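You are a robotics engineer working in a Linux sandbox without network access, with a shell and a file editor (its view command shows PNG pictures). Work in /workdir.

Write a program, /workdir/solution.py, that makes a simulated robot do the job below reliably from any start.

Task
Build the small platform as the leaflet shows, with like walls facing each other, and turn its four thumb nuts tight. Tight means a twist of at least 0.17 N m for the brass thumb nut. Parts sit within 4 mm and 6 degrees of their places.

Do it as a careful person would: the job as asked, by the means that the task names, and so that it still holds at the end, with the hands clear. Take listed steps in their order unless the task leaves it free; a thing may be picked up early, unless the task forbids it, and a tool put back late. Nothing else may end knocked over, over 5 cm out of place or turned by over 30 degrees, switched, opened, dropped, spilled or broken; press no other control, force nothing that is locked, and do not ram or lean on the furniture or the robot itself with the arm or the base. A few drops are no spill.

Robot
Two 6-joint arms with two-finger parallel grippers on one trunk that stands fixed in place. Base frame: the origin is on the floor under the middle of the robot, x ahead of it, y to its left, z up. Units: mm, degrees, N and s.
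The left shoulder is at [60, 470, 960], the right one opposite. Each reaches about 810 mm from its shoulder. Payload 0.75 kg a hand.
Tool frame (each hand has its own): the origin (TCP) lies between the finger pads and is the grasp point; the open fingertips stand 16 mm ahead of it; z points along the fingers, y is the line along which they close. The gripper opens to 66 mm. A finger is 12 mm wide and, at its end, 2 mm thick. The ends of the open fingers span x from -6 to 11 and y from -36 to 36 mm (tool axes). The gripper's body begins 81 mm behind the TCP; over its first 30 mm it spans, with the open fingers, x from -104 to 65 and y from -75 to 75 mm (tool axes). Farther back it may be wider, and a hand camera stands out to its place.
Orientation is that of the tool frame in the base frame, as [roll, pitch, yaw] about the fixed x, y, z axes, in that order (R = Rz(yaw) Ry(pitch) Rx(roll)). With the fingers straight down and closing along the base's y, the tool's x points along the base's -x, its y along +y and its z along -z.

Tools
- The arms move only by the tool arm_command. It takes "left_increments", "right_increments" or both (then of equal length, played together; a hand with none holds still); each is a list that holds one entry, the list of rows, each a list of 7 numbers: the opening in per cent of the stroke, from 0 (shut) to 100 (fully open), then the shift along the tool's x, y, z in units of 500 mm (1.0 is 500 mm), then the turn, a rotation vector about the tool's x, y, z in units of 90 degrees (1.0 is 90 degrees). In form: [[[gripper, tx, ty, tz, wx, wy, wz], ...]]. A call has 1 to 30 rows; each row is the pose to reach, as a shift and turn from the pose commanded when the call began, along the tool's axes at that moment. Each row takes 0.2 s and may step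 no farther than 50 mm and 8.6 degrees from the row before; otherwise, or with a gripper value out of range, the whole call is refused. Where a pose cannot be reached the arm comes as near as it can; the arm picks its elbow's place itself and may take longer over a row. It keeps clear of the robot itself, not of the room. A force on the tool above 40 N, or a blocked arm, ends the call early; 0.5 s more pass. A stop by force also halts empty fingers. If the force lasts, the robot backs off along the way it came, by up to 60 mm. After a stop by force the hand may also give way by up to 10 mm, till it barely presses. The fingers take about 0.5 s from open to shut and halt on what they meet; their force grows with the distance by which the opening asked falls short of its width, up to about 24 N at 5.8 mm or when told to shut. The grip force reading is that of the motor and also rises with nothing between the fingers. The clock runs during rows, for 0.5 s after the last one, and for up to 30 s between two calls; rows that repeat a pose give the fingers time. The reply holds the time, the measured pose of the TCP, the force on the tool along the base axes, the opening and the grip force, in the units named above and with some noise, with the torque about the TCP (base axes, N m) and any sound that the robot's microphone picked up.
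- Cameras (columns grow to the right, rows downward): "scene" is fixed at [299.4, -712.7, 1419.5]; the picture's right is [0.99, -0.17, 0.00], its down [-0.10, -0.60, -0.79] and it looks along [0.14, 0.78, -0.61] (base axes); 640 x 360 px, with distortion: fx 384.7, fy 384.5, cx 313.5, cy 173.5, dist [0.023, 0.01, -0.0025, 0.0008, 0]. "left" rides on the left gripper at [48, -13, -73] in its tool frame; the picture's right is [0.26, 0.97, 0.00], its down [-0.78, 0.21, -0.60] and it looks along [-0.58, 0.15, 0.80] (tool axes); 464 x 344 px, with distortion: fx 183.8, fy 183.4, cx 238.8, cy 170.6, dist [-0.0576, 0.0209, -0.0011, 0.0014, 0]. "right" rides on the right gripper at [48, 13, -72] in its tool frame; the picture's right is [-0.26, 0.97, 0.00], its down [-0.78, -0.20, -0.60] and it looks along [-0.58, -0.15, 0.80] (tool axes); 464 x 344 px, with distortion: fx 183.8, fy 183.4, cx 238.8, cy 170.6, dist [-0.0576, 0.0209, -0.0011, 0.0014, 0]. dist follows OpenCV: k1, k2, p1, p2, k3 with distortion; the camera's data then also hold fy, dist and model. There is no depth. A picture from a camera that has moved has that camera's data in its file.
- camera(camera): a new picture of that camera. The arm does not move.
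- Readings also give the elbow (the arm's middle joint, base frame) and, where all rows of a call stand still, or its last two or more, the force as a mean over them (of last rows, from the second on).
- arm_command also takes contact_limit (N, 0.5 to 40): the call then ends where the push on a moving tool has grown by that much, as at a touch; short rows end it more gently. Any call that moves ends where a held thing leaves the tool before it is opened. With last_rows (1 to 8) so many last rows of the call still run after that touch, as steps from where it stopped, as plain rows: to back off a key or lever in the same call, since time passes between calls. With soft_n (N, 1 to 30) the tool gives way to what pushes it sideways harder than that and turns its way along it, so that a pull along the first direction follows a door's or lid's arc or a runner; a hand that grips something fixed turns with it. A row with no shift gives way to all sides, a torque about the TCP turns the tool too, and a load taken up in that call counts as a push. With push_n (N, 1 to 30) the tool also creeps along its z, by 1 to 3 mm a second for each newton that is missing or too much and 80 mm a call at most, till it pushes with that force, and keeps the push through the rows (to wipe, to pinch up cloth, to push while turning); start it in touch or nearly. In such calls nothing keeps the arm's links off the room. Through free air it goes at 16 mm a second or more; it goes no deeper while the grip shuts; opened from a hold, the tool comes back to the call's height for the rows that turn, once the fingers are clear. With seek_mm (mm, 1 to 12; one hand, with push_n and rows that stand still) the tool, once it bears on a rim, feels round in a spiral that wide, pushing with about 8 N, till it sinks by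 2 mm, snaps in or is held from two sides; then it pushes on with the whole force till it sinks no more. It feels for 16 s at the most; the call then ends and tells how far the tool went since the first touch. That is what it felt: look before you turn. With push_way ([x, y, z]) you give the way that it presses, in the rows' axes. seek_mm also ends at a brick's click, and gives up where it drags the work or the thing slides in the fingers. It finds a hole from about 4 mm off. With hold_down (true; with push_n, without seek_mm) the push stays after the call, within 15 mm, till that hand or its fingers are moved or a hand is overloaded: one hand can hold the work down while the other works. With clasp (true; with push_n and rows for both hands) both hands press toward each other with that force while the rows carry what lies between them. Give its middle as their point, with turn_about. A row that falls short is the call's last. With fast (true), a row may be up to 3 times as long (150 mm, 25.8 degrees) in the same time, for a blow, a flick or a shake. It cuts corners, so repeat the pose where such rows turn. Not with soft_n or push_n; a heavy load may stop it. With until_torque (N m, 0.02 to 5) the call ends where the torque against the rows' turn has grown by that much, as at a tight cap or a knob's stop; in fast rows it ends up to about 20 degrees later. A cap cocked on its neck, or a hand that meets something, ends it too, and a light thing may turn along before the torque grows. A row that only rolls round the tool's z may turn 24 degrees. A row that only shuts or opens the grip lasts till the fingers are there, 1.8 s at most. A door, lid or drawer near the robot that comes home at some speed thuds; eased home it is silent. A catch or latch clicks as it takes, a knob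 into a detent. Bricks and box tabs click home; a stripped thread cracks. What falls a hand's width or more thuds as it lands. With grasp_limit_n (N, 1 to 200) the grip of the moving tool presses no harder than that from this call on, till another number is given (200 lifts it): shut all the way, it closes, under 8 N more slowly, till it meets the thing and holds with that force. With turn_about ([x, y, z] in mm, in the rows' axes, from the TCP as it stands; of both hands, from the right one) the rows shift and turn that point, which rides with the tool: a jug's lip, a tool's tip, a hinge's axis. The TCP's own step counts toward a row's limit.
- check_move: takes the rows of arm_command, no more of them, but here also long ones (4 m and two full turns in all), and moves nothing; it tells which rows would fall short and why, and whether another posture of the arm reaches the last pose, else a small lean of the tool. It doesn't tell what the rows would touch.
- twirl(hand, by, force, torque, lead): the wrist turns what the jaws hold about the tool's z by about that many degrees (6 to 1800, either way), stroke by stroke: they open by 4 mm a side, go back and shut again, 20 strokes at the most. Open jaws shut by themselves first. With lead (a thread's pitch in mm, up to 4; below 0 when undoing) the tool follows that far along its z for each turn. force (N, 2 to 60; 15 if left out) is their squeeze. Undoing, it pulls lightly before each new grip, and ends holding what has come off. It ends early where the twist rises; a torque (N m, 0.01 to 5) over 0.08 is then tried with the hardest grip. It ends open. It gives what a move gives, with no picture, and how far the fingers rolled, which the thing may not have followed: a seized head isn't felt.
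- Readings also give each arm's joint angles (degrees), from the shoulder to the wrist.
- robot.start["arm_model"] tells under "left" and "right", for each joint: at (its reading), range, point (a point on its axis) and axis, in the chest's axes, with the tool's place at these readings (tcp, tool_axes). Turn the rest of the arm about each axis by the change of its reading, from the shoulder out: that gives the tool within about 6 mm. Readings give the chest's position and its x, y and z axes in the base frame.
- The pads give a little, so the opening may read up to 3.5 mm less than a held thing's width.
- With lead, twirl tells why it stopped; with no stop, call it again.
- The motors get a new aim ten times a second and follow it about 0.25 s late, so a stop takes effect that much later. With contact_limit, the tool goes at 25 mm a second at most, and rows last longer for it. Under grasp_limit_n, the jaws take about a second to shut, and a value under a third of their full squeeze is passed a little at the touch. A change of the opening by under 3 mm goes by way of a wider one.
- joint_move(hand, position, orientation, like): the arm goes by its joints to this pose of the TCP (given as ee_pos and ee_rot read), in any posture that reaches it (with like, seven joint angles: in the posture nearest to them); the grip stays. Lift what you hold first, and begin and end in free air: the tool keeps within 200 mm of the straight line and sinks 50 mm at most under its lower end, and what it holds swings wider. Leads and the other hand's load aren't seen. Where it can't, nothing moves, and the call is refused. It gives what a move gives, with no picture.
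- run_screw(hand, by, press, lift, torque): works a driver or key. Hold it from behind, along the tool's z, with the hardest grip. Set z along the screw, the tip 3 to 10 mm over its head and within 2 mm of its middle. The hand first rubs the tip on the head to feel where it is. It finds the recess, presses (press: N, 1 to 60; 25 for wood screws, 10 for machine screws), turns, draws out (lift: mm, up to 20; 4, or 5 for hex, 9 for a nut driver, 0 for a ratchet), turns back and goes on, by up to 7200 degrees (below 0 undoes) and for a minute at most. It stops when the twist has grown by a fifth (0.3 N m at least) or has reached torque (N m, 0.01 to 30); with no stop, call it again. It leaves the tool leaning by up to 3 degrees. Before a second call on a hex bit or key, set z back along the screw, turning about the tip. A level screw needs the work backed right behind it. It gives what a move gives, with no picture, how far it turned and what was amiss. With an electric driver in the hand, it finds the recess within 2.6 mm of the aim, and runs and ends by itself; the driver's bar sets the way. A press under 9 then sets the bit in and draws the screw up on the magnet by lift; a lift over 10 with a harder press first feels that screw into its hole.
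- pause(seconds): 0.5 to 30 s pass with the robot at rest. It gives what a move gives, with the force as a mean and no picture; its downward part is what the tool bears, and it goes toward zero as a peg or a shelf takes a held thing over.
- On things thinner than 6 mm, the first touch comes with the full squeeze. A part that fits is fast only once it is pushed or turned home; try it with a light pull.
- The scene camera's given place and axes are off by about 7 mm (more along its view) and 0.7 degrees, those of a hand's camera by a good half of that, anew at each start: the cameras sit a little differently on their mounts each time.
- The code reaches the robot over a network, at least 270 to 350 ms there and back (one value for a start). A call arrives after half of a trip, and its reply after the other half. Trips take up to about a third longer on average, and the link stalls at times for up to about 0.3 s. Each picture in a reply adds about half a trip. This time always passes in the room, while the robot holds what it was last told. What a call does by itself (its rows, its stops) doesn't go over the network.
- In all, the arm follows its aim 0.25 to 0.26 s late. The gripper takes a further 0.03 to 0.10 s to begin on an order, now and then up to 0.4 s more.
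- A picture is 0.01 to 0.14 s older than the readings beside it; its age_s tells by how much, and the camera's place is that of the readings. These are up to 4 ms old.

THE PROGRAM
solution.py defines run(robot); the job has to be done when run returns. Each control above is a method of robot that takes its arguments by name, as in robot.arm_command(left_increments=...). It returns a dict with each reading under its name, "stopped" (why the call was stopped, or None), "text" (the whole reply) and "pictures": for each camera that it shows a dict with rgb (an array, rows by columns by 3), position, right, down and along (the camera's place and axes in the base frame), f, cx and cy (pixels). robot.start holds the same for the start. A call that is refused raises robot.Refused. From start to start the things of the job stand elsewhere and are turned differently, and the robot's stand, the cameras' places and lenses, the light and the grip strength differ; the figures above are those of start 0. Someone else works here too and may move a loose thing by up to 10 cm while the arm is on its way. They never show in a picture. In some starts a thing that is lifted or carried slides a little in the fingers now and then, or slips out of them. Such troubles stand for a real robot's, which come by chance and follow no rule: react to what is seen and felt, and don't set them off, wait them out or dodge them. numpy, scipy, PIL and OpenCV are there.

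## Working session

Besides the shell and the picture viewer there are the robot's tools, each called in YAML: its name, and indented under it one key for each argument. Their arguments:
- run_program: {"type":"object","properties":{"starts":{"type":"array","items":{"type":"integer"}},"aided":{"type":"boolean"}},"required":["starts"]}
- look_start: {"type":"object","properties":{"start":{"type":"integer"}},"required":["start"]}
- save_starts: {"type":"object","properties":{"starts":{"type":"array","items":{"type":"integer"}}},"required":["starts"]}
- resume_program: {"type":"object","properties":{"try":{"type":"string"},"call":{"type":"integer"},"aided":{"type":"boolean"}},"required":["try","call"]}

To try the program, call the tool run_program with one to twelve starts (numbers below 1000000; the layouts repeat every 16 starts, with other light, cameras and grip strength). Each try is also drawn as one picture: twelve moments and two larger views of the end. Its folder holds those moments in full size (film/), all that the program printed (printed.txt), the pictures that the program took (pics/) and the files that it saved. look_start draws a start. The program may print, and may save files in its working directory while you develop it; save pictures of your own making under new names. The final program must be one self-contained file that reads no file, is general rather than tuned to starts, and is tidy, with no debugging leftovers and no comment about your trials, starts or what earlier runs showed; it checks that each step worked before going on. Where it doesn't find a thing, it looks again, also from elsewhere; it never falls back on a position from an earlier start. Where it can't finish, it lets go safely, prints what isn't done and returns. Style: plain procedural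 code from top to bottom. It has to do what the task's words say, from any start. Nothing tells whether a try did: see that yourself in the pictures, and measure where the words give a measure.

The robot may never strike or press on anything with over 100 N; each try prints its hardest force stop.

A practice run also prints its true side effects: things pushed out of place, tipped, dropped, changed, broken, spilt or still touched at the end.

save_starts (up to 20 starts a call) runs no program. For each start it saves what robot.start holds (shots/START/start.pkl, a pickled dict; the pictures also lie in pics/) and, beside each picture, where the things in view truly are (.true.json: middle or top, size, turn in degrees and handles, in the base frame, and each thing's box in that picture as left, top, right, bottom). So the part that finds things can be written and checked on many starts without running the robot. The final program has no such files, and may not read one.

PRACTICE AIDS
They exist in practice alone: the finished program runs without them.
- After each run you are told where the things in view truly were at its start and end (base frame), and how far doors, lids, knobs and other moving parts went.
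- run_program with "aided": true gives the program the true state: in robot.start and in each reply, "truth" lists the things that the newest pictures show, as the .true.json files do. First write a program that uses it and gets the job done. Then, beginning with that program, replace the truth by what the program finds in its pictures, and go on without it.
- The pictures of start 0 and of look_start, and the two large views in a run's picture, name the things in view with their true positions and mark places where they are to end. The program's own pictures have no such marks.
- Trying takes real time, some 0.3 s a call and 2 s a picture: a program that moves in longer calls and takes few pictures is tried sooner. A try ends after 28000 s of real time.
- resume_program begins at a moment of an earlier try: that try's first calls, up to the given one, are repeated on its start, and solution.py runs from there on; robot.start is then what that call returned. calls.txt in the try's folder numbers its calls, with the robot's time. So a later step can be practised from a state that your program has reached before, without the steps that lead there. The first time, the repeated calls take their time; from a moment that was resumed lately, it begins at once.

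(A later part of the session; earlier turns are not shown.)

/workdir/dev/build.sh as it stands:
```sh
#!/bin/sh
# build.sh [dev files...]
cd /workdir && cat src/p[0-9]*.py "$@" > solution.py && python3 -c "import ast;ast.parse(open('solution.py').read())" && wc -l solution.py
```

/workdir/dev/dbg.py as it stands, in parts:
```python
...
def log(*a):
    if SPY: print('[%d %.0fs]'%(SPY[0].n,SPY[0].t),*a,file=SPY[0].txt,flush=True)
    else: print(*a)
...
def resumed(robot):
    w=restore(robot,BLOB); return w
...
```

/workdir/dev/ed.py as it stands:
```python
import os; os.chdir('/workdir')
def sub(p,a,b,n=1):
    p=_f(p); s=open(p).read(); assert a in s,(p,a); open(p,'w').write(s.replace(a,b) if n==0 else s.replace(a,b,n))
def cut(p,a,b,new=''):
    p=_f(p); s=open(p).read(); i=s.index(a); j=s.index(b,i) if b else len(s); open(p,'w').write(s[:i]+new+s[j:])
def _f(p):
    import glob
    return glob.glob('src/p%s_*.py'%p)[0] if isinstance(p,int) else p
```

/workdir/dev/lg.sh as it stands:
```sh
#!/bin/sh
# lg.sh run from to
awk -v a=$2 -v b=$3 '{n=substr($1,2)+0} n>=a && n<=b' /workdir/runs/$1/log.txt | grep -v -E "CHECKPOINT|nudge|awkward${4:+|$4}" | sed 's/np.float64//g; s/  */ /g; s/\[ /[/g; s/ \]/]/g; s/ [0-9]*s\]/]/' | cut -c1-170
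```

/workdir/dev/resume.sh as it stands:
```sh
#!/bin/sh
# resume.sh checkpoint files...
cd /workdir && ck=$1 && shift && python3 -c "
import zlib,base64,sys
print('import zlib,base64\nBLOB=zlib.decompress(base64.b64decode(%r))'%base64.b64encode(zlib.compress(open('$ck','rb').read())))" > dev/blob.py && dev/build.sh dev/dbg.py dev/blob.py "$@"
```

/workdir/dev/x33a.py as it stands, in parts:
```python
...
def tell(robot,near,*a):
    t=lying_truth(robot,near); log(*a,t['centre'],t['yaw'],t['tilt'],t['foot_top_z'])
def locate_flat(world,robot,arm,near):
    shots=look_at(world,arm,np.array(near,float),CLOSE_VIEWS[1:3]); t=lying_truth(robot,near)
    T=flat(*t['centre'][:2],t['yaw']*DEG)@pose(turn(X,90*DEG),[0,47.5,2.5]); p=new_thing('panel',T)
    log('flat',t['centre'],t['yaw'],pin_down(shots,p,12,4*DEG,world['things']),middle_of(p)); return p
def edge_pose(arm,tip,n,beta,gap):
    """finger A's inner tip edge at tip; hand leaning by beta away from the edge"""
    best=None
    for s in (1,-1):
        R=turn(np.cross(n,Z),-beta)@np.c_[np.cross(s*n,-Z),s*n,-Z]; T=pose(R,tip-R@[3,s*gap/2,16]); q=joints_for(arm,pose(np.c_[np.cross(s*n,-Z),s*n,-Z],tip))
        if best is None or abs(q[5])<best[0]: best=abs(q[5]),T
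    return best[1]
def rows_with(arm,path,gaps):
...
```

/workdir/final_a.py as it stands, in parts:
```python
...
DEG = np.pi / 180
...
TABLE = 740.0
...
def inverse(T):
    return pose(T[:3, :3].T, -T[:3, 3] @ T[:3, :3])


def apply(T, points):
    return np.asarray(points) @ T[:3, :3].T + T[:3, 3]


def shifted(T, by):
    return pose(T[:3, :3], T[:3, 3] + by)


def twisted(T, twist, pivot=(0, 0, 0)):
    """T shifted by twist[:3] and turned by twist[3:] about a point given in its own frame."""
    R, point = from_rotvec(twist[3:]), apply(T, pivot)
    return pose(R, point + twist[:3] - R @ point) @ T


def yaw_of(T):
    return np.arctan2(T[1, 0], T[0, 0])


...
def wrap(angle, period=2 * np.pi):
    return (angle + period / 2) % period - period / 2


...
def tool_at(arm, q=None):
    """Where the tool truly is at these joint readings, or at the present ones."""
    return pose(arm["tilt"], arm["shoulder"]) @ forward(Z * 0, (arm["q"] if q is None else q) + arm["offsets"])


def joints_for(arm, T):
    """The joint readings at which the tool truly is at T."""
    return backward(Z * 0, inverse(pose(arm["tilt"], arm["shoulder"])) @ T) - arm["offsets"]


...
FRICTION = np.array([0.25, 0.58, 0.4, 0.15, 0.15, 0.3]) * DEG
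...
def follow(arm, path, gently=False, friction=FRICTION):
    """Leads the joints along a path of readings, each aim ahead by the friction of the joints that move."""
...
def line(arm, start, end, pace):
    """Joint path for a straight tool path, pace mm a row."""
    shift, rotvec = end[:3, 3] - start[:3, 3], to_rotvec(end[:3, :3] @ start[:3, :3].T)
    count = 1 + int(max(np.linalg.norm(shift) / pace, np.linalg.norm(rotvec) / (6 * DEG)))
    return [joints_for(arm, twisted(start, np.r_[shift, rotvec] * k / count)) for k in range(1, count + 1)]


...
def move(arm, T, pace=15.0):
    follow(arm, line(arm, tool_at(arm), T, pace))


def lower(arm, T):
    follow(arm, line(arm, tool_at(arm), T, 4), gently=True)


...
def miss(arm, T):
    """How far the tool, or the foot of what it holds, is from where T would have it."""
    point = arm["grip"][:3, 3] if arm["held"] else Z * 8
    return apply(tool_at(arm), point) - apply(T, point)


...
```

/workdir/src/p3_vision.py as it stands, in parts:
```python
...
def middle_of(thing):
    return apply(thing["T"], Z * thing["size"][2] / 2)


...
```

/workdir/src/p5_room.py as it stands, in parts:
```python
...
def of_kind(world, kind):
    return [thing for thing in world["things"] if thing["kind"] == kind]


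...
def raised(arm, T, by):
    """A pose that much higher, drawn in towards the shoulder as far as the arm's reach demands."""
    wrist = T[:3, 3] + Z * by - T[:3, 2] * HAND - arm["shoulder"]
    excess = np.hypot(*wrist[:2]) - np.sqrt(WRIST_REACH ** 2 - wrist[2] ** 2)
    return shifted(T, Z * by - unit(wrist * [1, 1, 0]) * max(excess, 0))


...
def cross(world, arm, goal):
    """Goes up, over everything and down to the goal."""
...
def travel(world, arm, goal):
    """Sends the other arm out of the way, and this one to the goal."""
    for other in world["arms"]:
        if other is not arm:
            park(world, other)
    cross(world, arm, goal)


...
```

resume_program:
  try: "038_start0"
  call: 77
  aided: true

```text
start 0: the program ran to its end; ended at 238 s after 28 calls; force stops 0; side effects: none; picture: runs/040_start0/film.png
truly, at the start (base frame, mm): platform base middle [629.0, 114.0, 805.0], turned 162.0 degrees; slotted post middle [703.0, -185.0, 790.0], turned 110.0 degrees; slotted post middle [462.0, -140.0, 790.0], turned 53.0 degrees; slotted post middle [384.0, -180.0, 790.0], turned 93.0 degrees; slotted post middle [464.0, -2.0, 790.0], turned -15.0 degrees; white wall panel middle [534.0, 441.0, 795.0], turned 1.0 degrees; black wall panel middle [535.0, 401.0, 795.0], turned 1.0 degrees; black wall panel middle [536.0, 321.0, 795.0], turned 1.0 degrees; white wall panel middle [535.0, 361.0, 795.0], turned 1.0 degrees; top plate middle [570.0, -277.0, 759.0], turned -88.0 degrees; brass thumb nut middle [445.0, 96.0, 748.0], turned 90.0 degrees; brass thumb nut middle [451.0, 163.0, 748.0], turned -175.0 degrees; brass thumb nut middle [540.0, -81.0, 748.0], turned 131.0 degrees; brass thumb nut middle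 [558.0, -145.0, 748.0], turned 67.0 degrees; panel rack middle [535.0, 381.0, 755.0], turned -89.0 degrees
truly, at the end (base frame, mm): platform base middle [629.0, 114.0, 805.0], turned 162.0 degrees; slotted post middle [703.0, -185.0, 790.0], turned 110.0 degrees; slotted post middle [462.0, -140.0, 790.0], turned 53.0 degrees; slotted post middle [384.0, -180.0, 790.0], turned 93.0 degrees; slotted post middle [464.0, -2.0, 790.0], turned -15.0 degrees; white wall panel middle [534.0, 441.0, 795.0], turned 1.0 degrees; black wall panel middle [535.0, 401.0, 795.0], turned 1.0 degrees; black wall panel middle [537.0, 321.0, 796.0], turned 1.0 degrees; white wall panel middle [409.0, 221.0, 742.0], turned -53.0 degrees; top plate middle [570.0, -277.0, 759.0], turned -88.0 degrees; brass thumb nut middle [445.0, 96.0, 748.0], turned 90.0 degrees; brass thumb nut middle [452.0, 162.0, 748.0], turned -175.0 degrees; brass thumb nut middle [540.0, -81.0, 748.0], turned 131.0 degrees; brass thumb nut middle [558.0, -145.0, 748.0], turned 67.0 degrees; panel rack middle [535.0, 381.0, 755.0], turned -89.0 degrees
```

```bash
cd /workdir; dev/lg.sh 040_start0 0 999 TEXT
```

```text
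[5] flat [418.0, 229.0, 742.0] -53.0 0.8968322248692311 [414.19 229.57 742.5]
[5] n [0.8 0.6 -0.]
[7] [1.08 0.27 0.07] [0. 1. 5.2]
[9] pushed [-1.94 -2.23 0.19] [415.0, 227.0, 742.0] -53.0 90 [740.0, 745.0]
[11] A [-21.01 -13.95 13.14] [410.0, 223.0, 742.0] -53.0 90 [740.0, 745.0]
[17] flat [410.0, 223.0, 742.0] -53.0 0.8948636398936343 [406.51 223.92 742.5]
[19] [2.21 -0.84 -0.14] [-4.8 2.7 9.1]
[21] B shut 60.8 [412.0, 222.0, 742.0] -53.0 90 [740.0, 745.0]
[23] B 0 52.7 [2.6 -1. -2.4] [409.0, 221.0, 742.0] -53.0 90 [740.0, 745.0]
[25] B 1 46.5 [3.5 -2.8 -1.3] [409.0, 221.0, 742.0] -53.0 90 [740.0, 745.0]
[27] B 2 39.9 [2.7 -1.5 -1.] [409.0, 221.0, 742.0] -53.0 90 [740.0, 745.0]
[28] END cpu 1
```

```bash
cd /workdir; cat > dev/x33.py <<'E'
def main(robot):
    world=resumed(robot); arm=world['arms'][0]; near=[418,229,742]
    for beta,press,fwd in ((5,5,0),(5,5,1.0),(7,2,0.0)):
        p=locate_flat(world,robot,arm,near); c=middle_of(p); n=p['T'][:3,2]; n=n*np.sign(n@(c-arm['shoulder'])); e=c+n*47.5; e[2]=TABLE
        T=edge_pose(arm,e+n*5,n,beta*DEG,66); travel(world,arm,shifted(T,Z*40)); lower(arm,shifted(T,-Z*2))
        T=shifted(T,-n*8); lower(arm,shifted(T,-Z*2)); log(miss(arm,T),arm['force'])
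        piv=apply(inverse(T),e-n*98); bt=apply(inverse(T),e-n*69)
        lower(arm,twisted(T,np.r_[-Z*press,np.cross(n,Z)*(beta-4)*DEG],bt)); tell(robot,near,'pressed',arm['gap'],arm['force'])
        rows_with(arm,[joints_for(arm,twisted(T,np.r_[-Z*press,np.cross(n,Z)*(beta-4)*DEG],bt))]*2,[63,63]); tell(robot,near,'B shut',arm['gap'],arm['force'])
        for k in range(5):
            rows_with(arm,[joints_for(arm,twisted(T,np.r_[-Z*press-n*fwd*th,np.cross(n,Z)*(th+beta-4)*DEG],piv)) for th in np.linspace(3*k+1,3*k+3,3)],[63]*3)
            Tt=tool_at(arm); tips=apply(Tt,[[3,s*arm['gap']/2,16] for s in (1,-1)]); tips=tips[np.argsort(-tips@n)]
            tell(robot,near,'B',k,arm['gap'],arm['force'],tips[:,2]-TABLE)
        move(arm,raised(arm,tool_at(arm),60))
E
dev/resume.sh runs/038_start0/ck_0077_dropped.pkl dev/x33a.py dev/x33.py
```

```text
2333 solution.py
```

resume_program:
  try: "038_start0"
  call: 77
  aided: true

```text
start 0: the program ran to its end; ended at 284 s after 69 calls; force stops 0; side effects: none; picture: runs/041_start0/film.png
truly, at the start (base frame, mm): platform base middle [629.0, 114.0, 805.0], turned 162.0 degrees; slotted post middle [703.0, -185.0, 790.0], turned 110.0 degrees; slotted post middle [462.0, -140.0, 790.0], turned 53.0 degrees; slotted post middle [384.0, -180.0, 790.0], turned 93.0 degrees; slotted post middle [464.0, -2.0, 790.0], turned -15.0 degrees; white wall panel middle [534.0, 441.0, 795.0], turned 1.0 degrees; black wall panel middle [535.0, 401.0, 795.0], turned 1.0 degrees; black wall panel middle [536.0, 321.0, 795.0], turned 1.0 degrees; white wall panel middle [535.0, 361.0, 795.0], turned 1.0 degrees; top plate middle [570.0, -277.0, 759.0], turned -88.0 degrees; brass thumb nut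 middle [445.0, 96.0, 748.0], turned 90.0 degrees; brass thumb nut middle [451.0, 163.0, 748.0], turned -175.0 degrees; brass thumb nut middle [540.0, -81.0, 748.0], turned 131.0 degrees; brass thumb nut middle [558.0, -145.0, 748.0], turned 67.0 degrees; panel rack middle [535.0, 381.0, 755.0], turned -89.0 degrees
truly, at the end (base frame, mm): platform base middle [629.0, 114.0, 805.0], turned 162.0 degrees; slotted post middle [703.0, -185.0, 790.0], turned 110.0 degrees; slotted post middle [462.0, -140.0, 790.0], turned 53.0 degrees; slotted post middle [384.0, -180.0, 790.0], turned 93.0 degrees; slotted post middle [464.0, -2.0, 790.0], turned -15.0 degrees; white wall panel middle [534.0, 441.0, 795.0], turned 1.0 degrees; black wall panel middle [535.0, 401.0, 795.0], turned 1.0 degrees; black wall panel middle [537.0, 321.0, 796.0], turned 1.0 degrees; white wall panel middle [401.0, 216.0, 742.0], turned -54.0 degrees; top plate middle [570.0, -277.0, 759.0], turned -88.0 degrees; brass thumb nut middle [445.0, 96.0, 748.0], turned 90.0 degrees; brass thumb nut middle [451.0, 163.0, 748.0], turned -174.0 degrees; brass thumb nut middle [540.0, -81.0, 748.0], turned 131.0 degrees; brass thumb nut middle [558.0, -145.0, 748.0], turned 67.0 degrees; panel rack middle [535.0, 381.0, 755.0], turned -89.0 degrees
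```

```bash
cd /workdir; dev/lg.sh 041_start0 0 999 TEXT
```

```text
[5] flat [418.0, 229.0, 742.0] -53.0 0.899197377880908 [414.1 229.56 742.5]
[8] [5.39 2.82 -0.05] [4.1 -0.4 0.5]
[10] pressed 65.6 [1.8 0.8 10.8] [418.0, 229.0, 742.0] -53.0 90 [740.0, 745.0]
[12] B shut 63.1 [0.1 2.2 9.8] [418.0, 228.0, 742.0] -53.0 90 [740.0, 745.0]
[14] B 0 62.7 [3.1 -2.2 0.6] [4.02 5.02] [415.0, 227.0, 742.0] -53.0 90 [740.0, 745.0]
[16] B 1 62.6 [3.9 -2.3 -0.5] [7.09 5.03] [414.0, 227.0, 742.0] -53.0 90 [740.0, 745.0]
[18] B 2 62.6 [3.5 -2.1 -1.3] [10.67 5.2] [414.0, 227.0, 742.0] -53.0 90 [740.0, 745.0]
[20] B 3 62.6 [3.1 -1.8 -2.3] [15.71 7.24] [414.0, 227.0, 742.0] -53.0 90 [740.0, 745.0]
[22] B 4 62.6 [2.5 -1.4 -1.7] [20.53 8.62] [414.0, 227.0, 742.0] -53.0 90 [740.0, 745.0]
[28] flat [414.0, 227.0, 742.0] -53.0 0.8986684502878509 [410.74 227.83 742.5]
[31] [5.99 4.25 -0.06] [3.8 0.8 3.]
[33] pressed 65.7 [2.6 2.2 10.9] [414.0, 227.0, 742.0] -53.0 90 [740.0, 745.0]
[35] B shut 65.7 [2.5 1.9 10.6] [414.0, 227.0, 742.0] -53.0 90 [740.0, 745.0]
[37] B 0 62.4 [3.2 -1.5 0.8] [4.1 5.1] [409.0, 222.0, 742.0] -54.0 90 [740.0, 745.0]
[39] B 1 62.4 [3.6 -1.7 -1.1] [7.26 5.05] [406.0, 221.0, 742.0] -54.0 90 [740.0, 745.0]
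[41] B 2 62.4 [2.4 -1.3 -1.7] [10.86 5.36] [405.0, 219.0, 742.0] -54.0 90 [740.0, 745.0]
[43] B 3 62.4 [3. -1.9 -1.2] [15.42 6.76] [405.0, 219.0, 742.0] -54.0 90 [740.0, 745.0]
[45] B 4 62.4 [2.5 -2.7 -2.1] [20.04 8.44] [405.0, 219.0, 742.0] -54.0 90 [740.0, 745.0]
[51] flat [405.0, 219.0, 742.0] -54.0 0.9007929741961762 [401.43 220.35 742.5]
[54] [5.58 3.25 0.15] [4.5 0. 1.2]
[56] pressed 66.0 [3.7 -2. -1.8] [402.0, 217.0, 742.0] -54.0 90 [740.0, 745.0]
[58] B shut 62.9 [-0.4 -0.3 -2.1] [401.0, 216.0, 742.0] -54.0 90 [740.0, 745.0]
[60] B 0 62.9 [3. -2. -2.2] [7.29 8.42] [401.0, 216.0, 742.0] -54.0 90 [740.0, 745.0]
[62] B 1 62.9 [2.8 -2. -2.4] [12.2 10.3] [401.0, 216.0, 742.0] -54.0 90 [740.0, 745.0]
[64] B 2 62.9 [2.5 -1.2 -3.] [17.21 11.8] [401.0, 216.0, 742.0] -54.0 90 [740.0, 745.0]
[66] B 3 62.9 [3.3 -2.2 -1.8] [21.27 12.62] [401.0, 216.0, 742.0] -54.0 90 [740.0, 745.0]
[68] B 4 62.9 [3.3 -2.9 -1.4] [26.01 14.34] [401.0, 216.0, 742.0] -54.0 90 [740.0, 745.0]
[69] END cpu 1
```

```bash
cd /workdir; cat > dev/x34.py <<'E'
def drag(world,robot,arm,p,goals,press=5):
    c=middle_of(p); c[2]=TABLE+5; a=p['T'][:3,0]
    T=edge_pose(arm,c+a*30,a,0,60); arm['opening']=60; travel(world,arm,shifted(T,Z*30)); lower(arm,shifted(T,-Z*press)); log('press',miss(arm,T),arm['force'])
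    T=tool_at(arm); T[2,3]=TABLE+5+16-press; last=T
    for g,yaw in goals:
        T1=twisted(T,np.r_[(g-c)*[1,1,0],0,0,wrap(yaw-yaw_of(p['T']),np.pi)])
        follow(arm,line(arm,last,T1,8),friction=FRICTION*[1,0,0,1,1,1]); last=T1; tell(robot,g,'dragged',g,miss(arm,T1),arm['force'])
    move(arm,raised(arm,tool_at(arm),40),6)
def main(robot):
    world=resumed(robot); arm=world['arms'][0]; near=[370,345,742]; rack=of_kind(world,'rack')[0]
    n=rack['T'][:3,1]*np.sign(rack['T'][1,1]); foot=rack['T'][:3,3]+n*85
    p=locate_flat(world,robot,arm,near)
    drag(world,robot,arm,p,[(np.array([390,420,0]),yaw_of(rack['T'])),(foot+n*62,yaw_of(rack['T'])),(foot+n*48,yaw_of(rack['T']))])
    near=foot+n*48
    for beta,pre in ((30,4),(30,8)):
        p=locate_flat(world,robot,arm,near); c=middle_of(p); n=p['T'][:3,2]*np.sign(p['T'][1,2]); foot=c-n*47.5; foot[2]=TABLE
        def at(th,r): return edge_pose(arm,foot+n*r*np.cos(th*DEG)+n*3*np.sin(th*DEG)+Z*(r*np.sin(th*DEG)+1.3),n,beta*DEG*min(1,(100-th)/50),0)
        arm['opening']=0; travel(world,arm,shifted(at(0,105),Z*40)); lower(arm,shifted(at(0,105),-Z)); lower(arm,shifted(at(0,97-pre),-Z)); tell(robot,near,'pushed',miss(arm,at(0,97)),arm['force'])
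        for a,b in ((0,15),(15,35),(35,60),(60,90)):
            follow(arm,[joints_for(arm,at(th,97-pre-np.interp(th,[0,20,60,90],[0,4,4,0]))) for th in np.linspace(a,b,9)[1:]]); tell(robot,near,'up',b,miss(arm,at(b,97)),arm['force'])
        move(arm,raised(arm,tool_at(arm),40),4); tell(robot,near,'free')
E
ls runs/038_start1/ck*dropped* | head -1; dev/resume.sh $(ls runs/038_start1/ck*dropped* | head -1) dev/x33a.py dev/x34.py
```

```text
runs/038_start1/ck_0078_dropped.pkl
2340 solution.py
```

resume_program:
  try: "038_start1"
  call: 78
  aided: true

```text
start 1: the program ran to its end; ended at 286 s after 53 calls; force stops 0; side effects: none; picture: runs/042_start1/film.png
truly, at the start (base frame, mm): platform base middle [498.0, -3.0, 805.0], turned 142.0 degrees; slotted post middle [288.0, -148.0, 790.0], turned -106.0 degrees; slotted post middle [389.0, -251.0, 790.0], turned 4.0 degrees; slotted post middle [439.0, -168.0, 790.0], turned -29.0 degrees; slotted post middle [459.0, -223.0, 790.0], turned -137.0 degrees; white wall panel middle [500.0, 317.0, 795.0], turned -9.0 degrees; black wall panel middle [494.0, 277.0, 795.0], turned -9.0 degrees; black wall panel middle [481.0, 198.0, 795.0], turned -9.0 degrees; white wall panel middle [488.0, 238.0, 795.0], turned -9.0 degrees; top plate middle [467.0, -384.0, 759.0], turned -76.0 degrees; brass thumb nut middle [295.0, 294.0, 748.0], turned -32.0 degrees; brass thumb nut middle [302.0, 88.0, 748.0], turned 166.0 degrees; brass thumb nut middle [293.0, -310.0, 748.0], turned -9.0 degrees; brass thumb nut middle [556.0, -199.0, 748.0], turned -97.0 degrees; plate rest middle [467.0, -384.0, 748.0], turned -76.0 degrees; panel rack middle [491.0, 258.0, 755.0], turned -99.0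 degrees
truly, at the end (base frame, mm): platform base middle [498.0, -3.0, 805.0], turned 142.0 degrees; slotted post middle [288.0, -148.0, 790.0], turned -106.0 degrees; slotted post middle [389.0, -251.0, 790.0], turned 4.0 degrees; slotted post middle [439.0, -168.0, 790.0], turned -29.0 degrees; slotted post middle [459.0, -223.0, 790.0], turned -137.0 degrees; white wall panel middle [516.0, 387.0, 742.0], turned -9.0 degrees; black wall panel middle [494.0, 274.0, 795.0], turned -9.0 degrees; black wall panel middle [482.0, 198.0, 795.0], turned -9.0 degrees; white wall panel middle [488.0, 237.0, 795.0], turned -9.0 degrees; top plate middle [467.0, -384.0, 759.0], turned -76.0 degrees; brass thumb nut middle [293.0, -310.0, 748.0], turned -9.0 degrees; brass thumb nut middle [556.0, -199.0, 748.0], turned -97.0 degrees; panel rack middle [491.0, 257.0, 755.0], turned -99.0 degrees; plate rest middle [467.0, -384.0, 748.0], turned -76.0 degrees; leaflet middle [795.0, 3.0, 873.0], turned -91.0 degrees
```

```bash
cd /workdir; dev/lg.sh 042_start1 0 999 TEXT
```

```text
[5] flat [370.0, 345.0, 742.0] -44.0 0.894371198293677 [375.53 339.46 742.5]
[7] STOPPED arm_command stopped in row 11 (left hand): the force on the tool changed by as much as was asked; the commanded pose now lies on the row's line, as far along 
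[8] press [-1.48 0.27 0.8] [-0.7 -0.7 -0.2]
[10] dragged [390 420 0] [6.71 -6.4 6.47] [1.1 -4. 10.7] [391.0, 415.0, 742.0] -17.0 90 [740.0, 745.0]
[12] dragged [521.54 395.39 740.] [-0.22 0.31 5.52] [-3.5 1.2 2.1] [515.0, 399.0, 742.0] -16.0 90 [740.0, 745.0]
[14] dragged [519.14 381.6 740.] [3.29 6.89 5.36] [-3.2 2.3 3.3] [516.0, 392.0, 742.0] -15.0 90 [740.0, 745.0]
[20] flat [516.0, 392.0, 742.0] -14.0 0.8978514675092215 [521.07 383.56 742.5]
[24] pushed [0.44 2.21 -0.01] [3. 1.1 -1.3] [517.0, 390.0, 742.0] -12.0 90 [740.0, 745.0]
[26] up 15 [-2.85 -5.22 -3.9] [4. -0.3 -1.8] [516.0, 389.0, 742.0] -10.0 90 [740.0, 745.0]
[28] up 35 [-2.04 -4.92 -6.67] [4.9 0.7 -1.8] [516.0, 389.0, 742.0] -10.0 90 [740.0, 745.0]
[30] up 60 [-0.82 -2.68 -8.51] [4.7 -0.2 -1.9] [516.0, 389.0, 742.0] -10.0 90 [740.0, 745.0]
[32] up 90 [0.17 0.6 -4.72] [5.6 -0.7 -1.6] [516.0, 389.0, 742.0] -10.0 90 [740.0, 745.0]
[34] free [516.0, 389.0, 742.0] -10.0 90 [740.0, 745.0]
[39] flat [516.0, 389.0, 742.0] -10.0 0.8796080364519415 [520.92 380.07 742.5]
[43] pushed [0.15 -0. 0.04] [4.6 2.9 -0.6] [516.0, 388.0, 742.0] -10.0 90 [740.0, 745.0]
[45] up 15 [-4.05 -9.39 -5.02] [4.7 0.9 -1.9] [516.0, 387.0, 742.0] -9.0 90 [740.0, 745.0]
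[47] up 35 [-2.11 -8.25 -8.26] [3.8 0.2 -3.1] [516.0, 387.0, 742.0] -9.0 90 [740.0, 745.0]
[49] up 60 [-0.86 -5.24 -11.36] [5.6 0. -1.3] [516.0, 387.0, 742.0] -9.0 90 [740.0, 745.0]
[51] up 90 [0.7 -0.14 -8.1] [0.9 0.2 -2.1] [516.0, 387.0, 742.0] -9.0 90 [740.0, 745.0]
[53] free [516.0, 387.0, 742.0] -9.0 90 [740.0, 745.0]
[53] END cpu 1
```

```bash
cd /workdir; python3 - <<'E'
exec(open('/workdir/dev/ed.py').read())
sub('dev/x34.py','((30,4),(30,8))','((15,12),(0,8),(45,8))')
sub('dev/x34.py','np.interp(th,[0,20,60,90],[0,4,4,0])','np.interp(th,[0,6,20,60,90],[0,4,7,9,5])')
sub('dev/x34.py','((0,15),(15,35),(35,60),(60,90))','((0,7),(7,15),(15,35),(35,60))')
E
dev/resume.sh runs/038_start1/ck_0078_dropped.pkl dev/x33a.py dev/x34.py
```

```text
2340 solution.py
```

resume_program:
  try: "038_start1"
  call: 78
  aided: true

```text
start 1: the program ran to its end; ended at 321 s after 72 calls; force stops 0; side effects: none; picture: runs/043_start1/film.png
truly, at the start (base frame, mm): platform base middle [498.0, -3.0, 805.0], turned 142.0 degrees; slotted post middle [288.0, -148.0, 790.0], turned -106.0 degrees; slotted post middle [389.0, -251.0, 790.0], turned 4.0 degrees; slotted post middle [439.0, -168.0, 790.0], turned -29.0 degrees; slotted post middle [459.0, -223.0, 790.0], turned -137.0 degrees; white wall panel middle [500.0, 317.0, 795.0], turned -9.0 degrees; black wall panel middle [494.0, 277.0, 795.0], turned -9.0 degrees; black wall panel middle [481.0, 198.0, 795.0], turned -9.0 degrees; white wall panel middle [488.0, 238.0, 795.0], turned -9.0 degrees; top plate middle [467.0, -384.0, 759.0], turned -76.0 degrees; brass thumb nut middle [295.0, 294.0, 748.0], turned -32.0 degrees; brass thumb nut middle [302.0, 88.0, 748.0],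 turned 166.0 degrees; brass thumb nut middle [293.0, -310.0, 748.0], turned -9.0 degrees; brass thumb nut middle [556.0, -199.0, 748.0], turned -97.0 degrees; plate rest middle [467.0, -384.0, 748.0], turned -76.0 degrees; panel rack middle [491.0, 258.0, 755.0], turned -99.0 degrees
truly, at the end (base frame, mm): platform base middle [498.0, -3.0, 805.0], turned 142.0 degrees; slotted post middle [288.0, -148.0, 790.0], turned -106.0 degrees; slotted post middle [389.0, -251.0, 790.0], turned 4.0 degrees; slotted post middle [439.0, -168.0, 790.0], turned -29.0 degrees; slotted post middle [459.0, -223.0, 790.0], turned -137.0 degrees; white wall panel middle [511.0, 369.0, 742.0], turned -9.0 degrees; black wall panel middle [491.0, 256.0, 795.0], turned -9.0 degrees; black wall panel middle [479.0, 180.0, 795.0], turned -9.0 degrees; white wall panel middle [485.0, 220.0, 795.0], turned -9.0 degrees; top plate middle [467.0, -384.0, 759.0], turned -76.0 degrees; brass thumb nut middle [302.0, 88.0, 748.0], turned 166.0 degrees; brass thumb nut middle [293.0, -310.0, 748.0], turned -9.0 degrees; brass thumb nut middle [556.0, -199.0, 748.0], turned -97.0 degrees; panel rack middle [488.0, 239.0, 755.0], turned -99.0 degrees; plate rest middle [467.0, -384.0, 748.0], turned -76.0 degrees
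```

```bash
cd /workdir; dev/lg.sh 043_start1 19 999 TEXT
```

```text
[20] flat [516.0, 391.0, 742.0] -13.0 0.8908549325608991 [521.05 383.28 742.5]
[24] pushed [-0.85 -2.78 -0.87] [4.1 2.9 -1.] [517.0, 387.0, 742.0] -9.0 90 [740.0, 745.0]
[26] up 7 [-4.12 -9.05 -4.27] [5.5 1.8 -2.4] [516.0, 381.0, 746.0] -9.0 95 [740.0, 753.0]
[28] up 15 [-4.74 -14.94 -6.72] [4.4 -0.1 -1.9] [514.0, 380.0, 742.0] -9.0 90 [740.0, 745.0]
[30] up 35 [-4.33 -14.01 -12.83] [4.2 -0.2 -1.4] [514.0, 380.0, 742.0] -9.0 90 [740.0, 745.0]
[32] up 60 [-2.51 -8.12 -18.75] [4.6 -0.4 -1.9] [514.0, 380.0, 742.0] -9.0 90 [740.0, 745.0]
[34] free [514.0, 380.0, 742.0] -9.0 90 [740.0, 745.0]
[39] flat [514.0, 380.0, 742.0] -9.0 0.869514838491118 [519.68 371.55 742.5]
[43] pushed [-0.07 1.31 -0.6] [0.8 3.1 1.] [514.0, 380.0, 742.0] -9.0 90 [740.0, 745.0]
[45] up 7 [-2.5 -6.28 -2.53] [5. 1.5 -1.9] [512.0, 372.0, 747.0] -9.0 96 [740.0, 754.0]
[47] up 15 [-0.75 -12.26 -4.02] [1.5 0.6 -2.4] [511.0, 373.0, 742.0] -9.0 90 [740.0, 745.0]
[49] up 35 [-2.71 -11.22 -10.37] [0.4 0.7 -2.9] [511.0, 373.0, 742.0] -9.0 90 [740.0, 745.0]
[51] up 60 [-2.7 -7.01 -16.06] [0.4 0. -2.4] [511.0, 373.0, 742.0] -9.0 90 [740.0, 745.0]
[53] free [511.0, 373.0, 742.0] -9.0 90 [740.0, 745.0]
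[58] flat [511.0, 373.0, 742.0] -9.0 0.902251262528857 [516.38 364.47 742.5]
[62] pushed [1.33 0.56 0.09] [4.2 1.7 -1.1] [511.0, 373.0, 742.0] -9.0 90 [740.0, 745.0]
[64] up 7 [-2.15 -10.75 -3.21] [3.9 -0.1 -2.9] [511.0, 369.0, 742.0] -9.0 90 [740.0, 745.0]
[66] up 15 [-3.32 -11.5 -4.98] [4.7 1.5 -1.9] [511.0, 369.0, 742.0] -9.0 90 [740.0, 745.0]
[68] up 35 [-2.66 -12.57 -11.31] [4.8 0.9 -3.1] [511.0, 369.0, 742.0] -9.0 90 [740.0, 745.0]
[70] up 60 [-1.31 -7.85 -16.25] [4.9 0.5 -1.3] [511.0, 369.0, 742.0] -9.0 90 [740.0, 745.0]
[72] free [511.0, 369.0, 742.0] -9.0 90 [740.0, 745.0]
[72] END cpu 2
```

```bash
cd /workdir; grep -h "leg" runs/032_start5*/log.txt | head -8 | sed 's/  */ /g'; cat > dev/x35.py <<'E'
def main(robot):
    world=resumed(robot); arm=world['arms'][0]; near=[383,82,742]; B=world['base']['T']
    n=min([B[:3,0],-B[:3,0],B[:3,1],-B[:3,1]],key=lambda v:v[0]); foot=B[:3,3]+n*90; n0=n
    p=locate_flat(world,robot,arm,near)
    drag(world,robot,arm,p,[(foot+n*50,np.arctan2(n[1],n[0])+90*DEG)])
    near=foot+n*48
    for beta,pre,top in ((10,10,30),(0,10,30),(25,10,30),(10,10,70)):
        p=locate_flat(world,robot,arm,near); c=middle_of(p); n=p['T'][:3,2]*np.sign(p['T'][:3,2]@n0); foot=c-n*47.5; foot[2]=TABLE
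        def at(th,r): return edge_pose(arm,foot+n*r*np.cos(th*DEG)+Z*(r*np.sin(th*DEG)+0.5),n,beta*DEG,0)
        arm['opening']=0; travel(world,arm,shifted(at(0,105),Z*40)); lower(arm,shifted(at(0,105),-Z)); lower(arm,shifted(at(0,97-pre),-Z)); tell(robot,near,'pushed',miss(arm,at(0,97)),arm['force'])
        foot=foot+n*(miss(arm,at(0,97))@n)
        follow(arm,[joints_for(arm,shifted(at(th,95),-n*np.interp(th,[0,6,20,60,90],[3,6,10,14,14]))) for th in np.linspace(0,top,16)]); tell(robot,near,'up',top,miss(arm,at(top,97)),arm['force'])
        tell(robot,near,'later')
        move(arm,raised(arm,tool_at(arm),40),4); tell(robot,near,'free')
E
ls runs/038_start5/ck*dropped* | sed -n 2p; dev/resume.sh $(ls runs/038_start5/ck*dropped* | sed -n 2p) dev/x33a.py dev/x34.py dev/x35.py
```

```text
[113 259s] leg [15.07 11.82 3.6 ] 5.0 [ 7.6 -0.1 1.7]
[114 264s] leg [11.7 6.47 3.44] 5.0 [ 5.3 -0.5 1.1]
[157 345s] leg [ 8.45 2.57 -1.02] 5.0 [ 5.7 -5. 0.5]
[158 350s] leg [ 2.43 4.11 -1.06] 5.1 [-3. 9.5 -0.2]
[176 387s] leg [ 1.9 0.52 -2.28] 5.1 [ 7.8 -8. 0.2]
[177 389s] leg [ 2.12 1.38 -2.21] 5.1 [ 7. -6.3 0.3]
[139 301s] leg [11.03 5.09 0.27] 5.2 [ 6.6 -4.1 0.3]
[140 305s] leg [11.2 6.39 0.56] 4.9 [ 0.9 6.8 -0.3]
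runs/038_start5/ck_0097_dropped.pkl
2354 solution.py
```

resume_program:
  try: "038_start5"
  call: 97
  aided: true

```text
start 5: the program ran to its end; ended at 340 s after 69 calls; force stops 0; side effects: none; picture: runs/044_start5/film.png
truly, at the start (base frame, mm): platform base middle [554.0, 116.0, 805.0], turned 102.0 degrees; slotted post middle [380.0, -201.0, 790.0], turned -172.0 degrees; slotted post middle [395.0, -142.0, 790.0], turned -93.0 degrees; slotted post middle [315.0, -161.0, 790.0], turned -97.0 degrees; slotted post middle [299.0, 102.0, 790.0], turned 28.0 degrees; white wall panel middle [490.0, 402.0, 795.0], turned -13.0 degrees; black wall panel middle [481.0, 363.0, 795.0], turned -13.0 degrees; black wall panel middle [463.0, 285.0, 795.0], turned -13.0 degrees; white wall panel middle [472.0, 324.0, 795.0], turned -13.0 degrees; top plate middle [395.0, -335.0, 759.0], turned -107.0 degrees; brass thumb nut middle [370.0, 221.0, 748.0], turned -25.0 degrees; brass thumb nut middle [359.0, 380.0, 748.0], turned -175.0 degrees; brass thumb nut middle [502.0, -35.0, 748.0], turned -69.0 degrees; brass thumb nut middle [417.0, -91.0, 748.0], turned -3.0 degrees; plate rest middle [395.0, -335.0, 748.0], turned -107.0 degrees; panel rack middle [477.0, 344.0, 755.0], turned -103.0 degrees
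truly, at the end (base frame, mm): platform base middle [554.0, 116.0, 805.0], turned 102.0 degrees; slotted post middle [380.0, -201.0, 790.0], turned -172.0 degrees; slotted post middle [395.0, -142.0, 790.0], turned -93.0 degrees; slotted post middle [315.0, -161.0, 790.0], turned -97.0 degrees; slotted post middle [299.0, 101.0, 790.0], turned 29.0 degrees; white wall panel middle [615.0, 296.0, 742.0], turned 169.0 degrees; black wall panel middle [481.0, 363.0, 795.0], turned -13.0 degrees; black wall panel middle [463.0, 285.0, 795.0], turned -13.0 degrees; white wall panel middle [417.0, 80.0, 742.0], turned -83.0 degrees; top plate middle [395.0, -335.0, 759.0], turned -107.0 degrees; brass thumb nut middle [370.0, 221.0, 748.0], turned -25.0 degrees; brass thumb nut middle [359.0, 380.0, 748.0], turned -175.0 degrees; brass thumb nut middle [502.0, -35.0, 748.0], turned -69.0 degrees; brass thumb nut middle [417.0, -91.0, 748.0], turned -3.0 degrees; panel rack middle [477.0, 344.0, 755.0], turned -103.0 degrees; leaflet middle [785.0, 179.0, 873.0], turned -89.0 degrees
```

```bash
cd /workdir; dev/lg.sh 044_start5 0 999 TEXT
```

```text
[5] flat [383.0, 82.0, 742.0] -84.0 0.8597370790680756 [387.97 84.12 742.5]
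[7] press [-0.2 0.15 0.1] [-3.3 3.2 5.8]
[9] dragged [421.47 89.68 740.] [-0.52 -1.52 5.28] [-3.7 3.5 3.5] [400.0, 80.0, 742.0] -88.0 90 [740.0, 745.0]
[15] flat [400.0, 80.0, 742.0] -88.0 0.8663682046122191 [404.69 82.24 742.5]
[19] pushed [8.15 -4.06 2.74] [-2.2 2.1 3.6] [408.0, 80.0, 742.0] -88.0 90 [740.0, 745.0]
[21] up 30 [11.1 0.88 -2.54] [-0.5 -0.1 -2.3] [412.0, 80.0, 742.0] -87.0 90 [740.0, 745.0]
[22] later [412.0, 80.0, 742.0] -87.0 90 [740.0, 745.0]
[24] free [412.0, 80.0, 742.0] -87.0 90 [740.0, 745.0]
[29] flat [412.0, 80.0, 742.0] -87.0 0.8798905755838444 [417.05 81.85 742.5]
[31] STOPPED arm_command stopped in row 13 (left hand): the force on the tool changed by as much as was asked; the commanded pose now lies on the row's line, as far along
[34] pushed [5.45 -3.61 4.5] [-5.2 4.2 6.] [413.0, 79.0, 742.0] -86.0 90 [740.0, 745.0]
[36] up 30 [12.15 2.1 -3.13] [-0.4 0.6 -2.4] [414.0, 79.0, 742.0] -86.0 90 [740.0, 745.0]
[37] later [414.0, 79.0, 742.0] -86.0 90 [740.0, 745.0]
[39] free [414.0, 79.0, 742.0] -86.0 90 [740.0, 745.0]
[44] flat [414.0, 79.0, 742.0] -86.0 0.8576482577953731 [418.82 80.85 742.5]
[46] STOPPED arm_command stopped in row 8 (left hand): the force on the tool changed by as much as was asked; the commanded pose now lies on the row's line, as far along 
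[48] STOPPED arm_command stopped in row 5 (left hand): the force on the tool changed by as much as was asked; the commanded pose now lies on the row's line, as far along 
[50] pushed [0.74 -9.94 31.99] [-0.7 0.6 -1.2] [414.0, 79.0, 742.0] -86.0 90 [740.0, 745.0]
[52] up 30 [11.09 1.79 -2.22] [0.4 0.6 -2.6] [414.0, 79.0, 742.0] -86.0 90 [740.0, 745.0]
[53] later [414.0, 79.0, 742.0] -86.0 90 [740.0, 745.0]
[55] free [414.0, 79.0, 742.0] -86.0 90 [740.0, 745.0]
[60] flat [414.0, 79.0, 742.0] -86.0 0.874292805904872 [419.06 80.82 742.5]
[64] pushed [3.11 -5.97 3.67] [-4.1 3.2 5.6] [416.0, 78.0, 742.0] -84.0 90 [740.0, 745.0]
[66] up 70 [13.41 -0.04 -1.05] [-4.3 4.2 -0.1] [417.0, 80.0, 742.0] -83.0 90 [740.0, 745.0]
[67] later [417.0, 80.0, 742.0] -83.0 90 [740.0, 745.0]
[69] free [417.0, 80.0, 742.0] -83.0 90 [740.0, 745.0]
[69] END cpu 2
```

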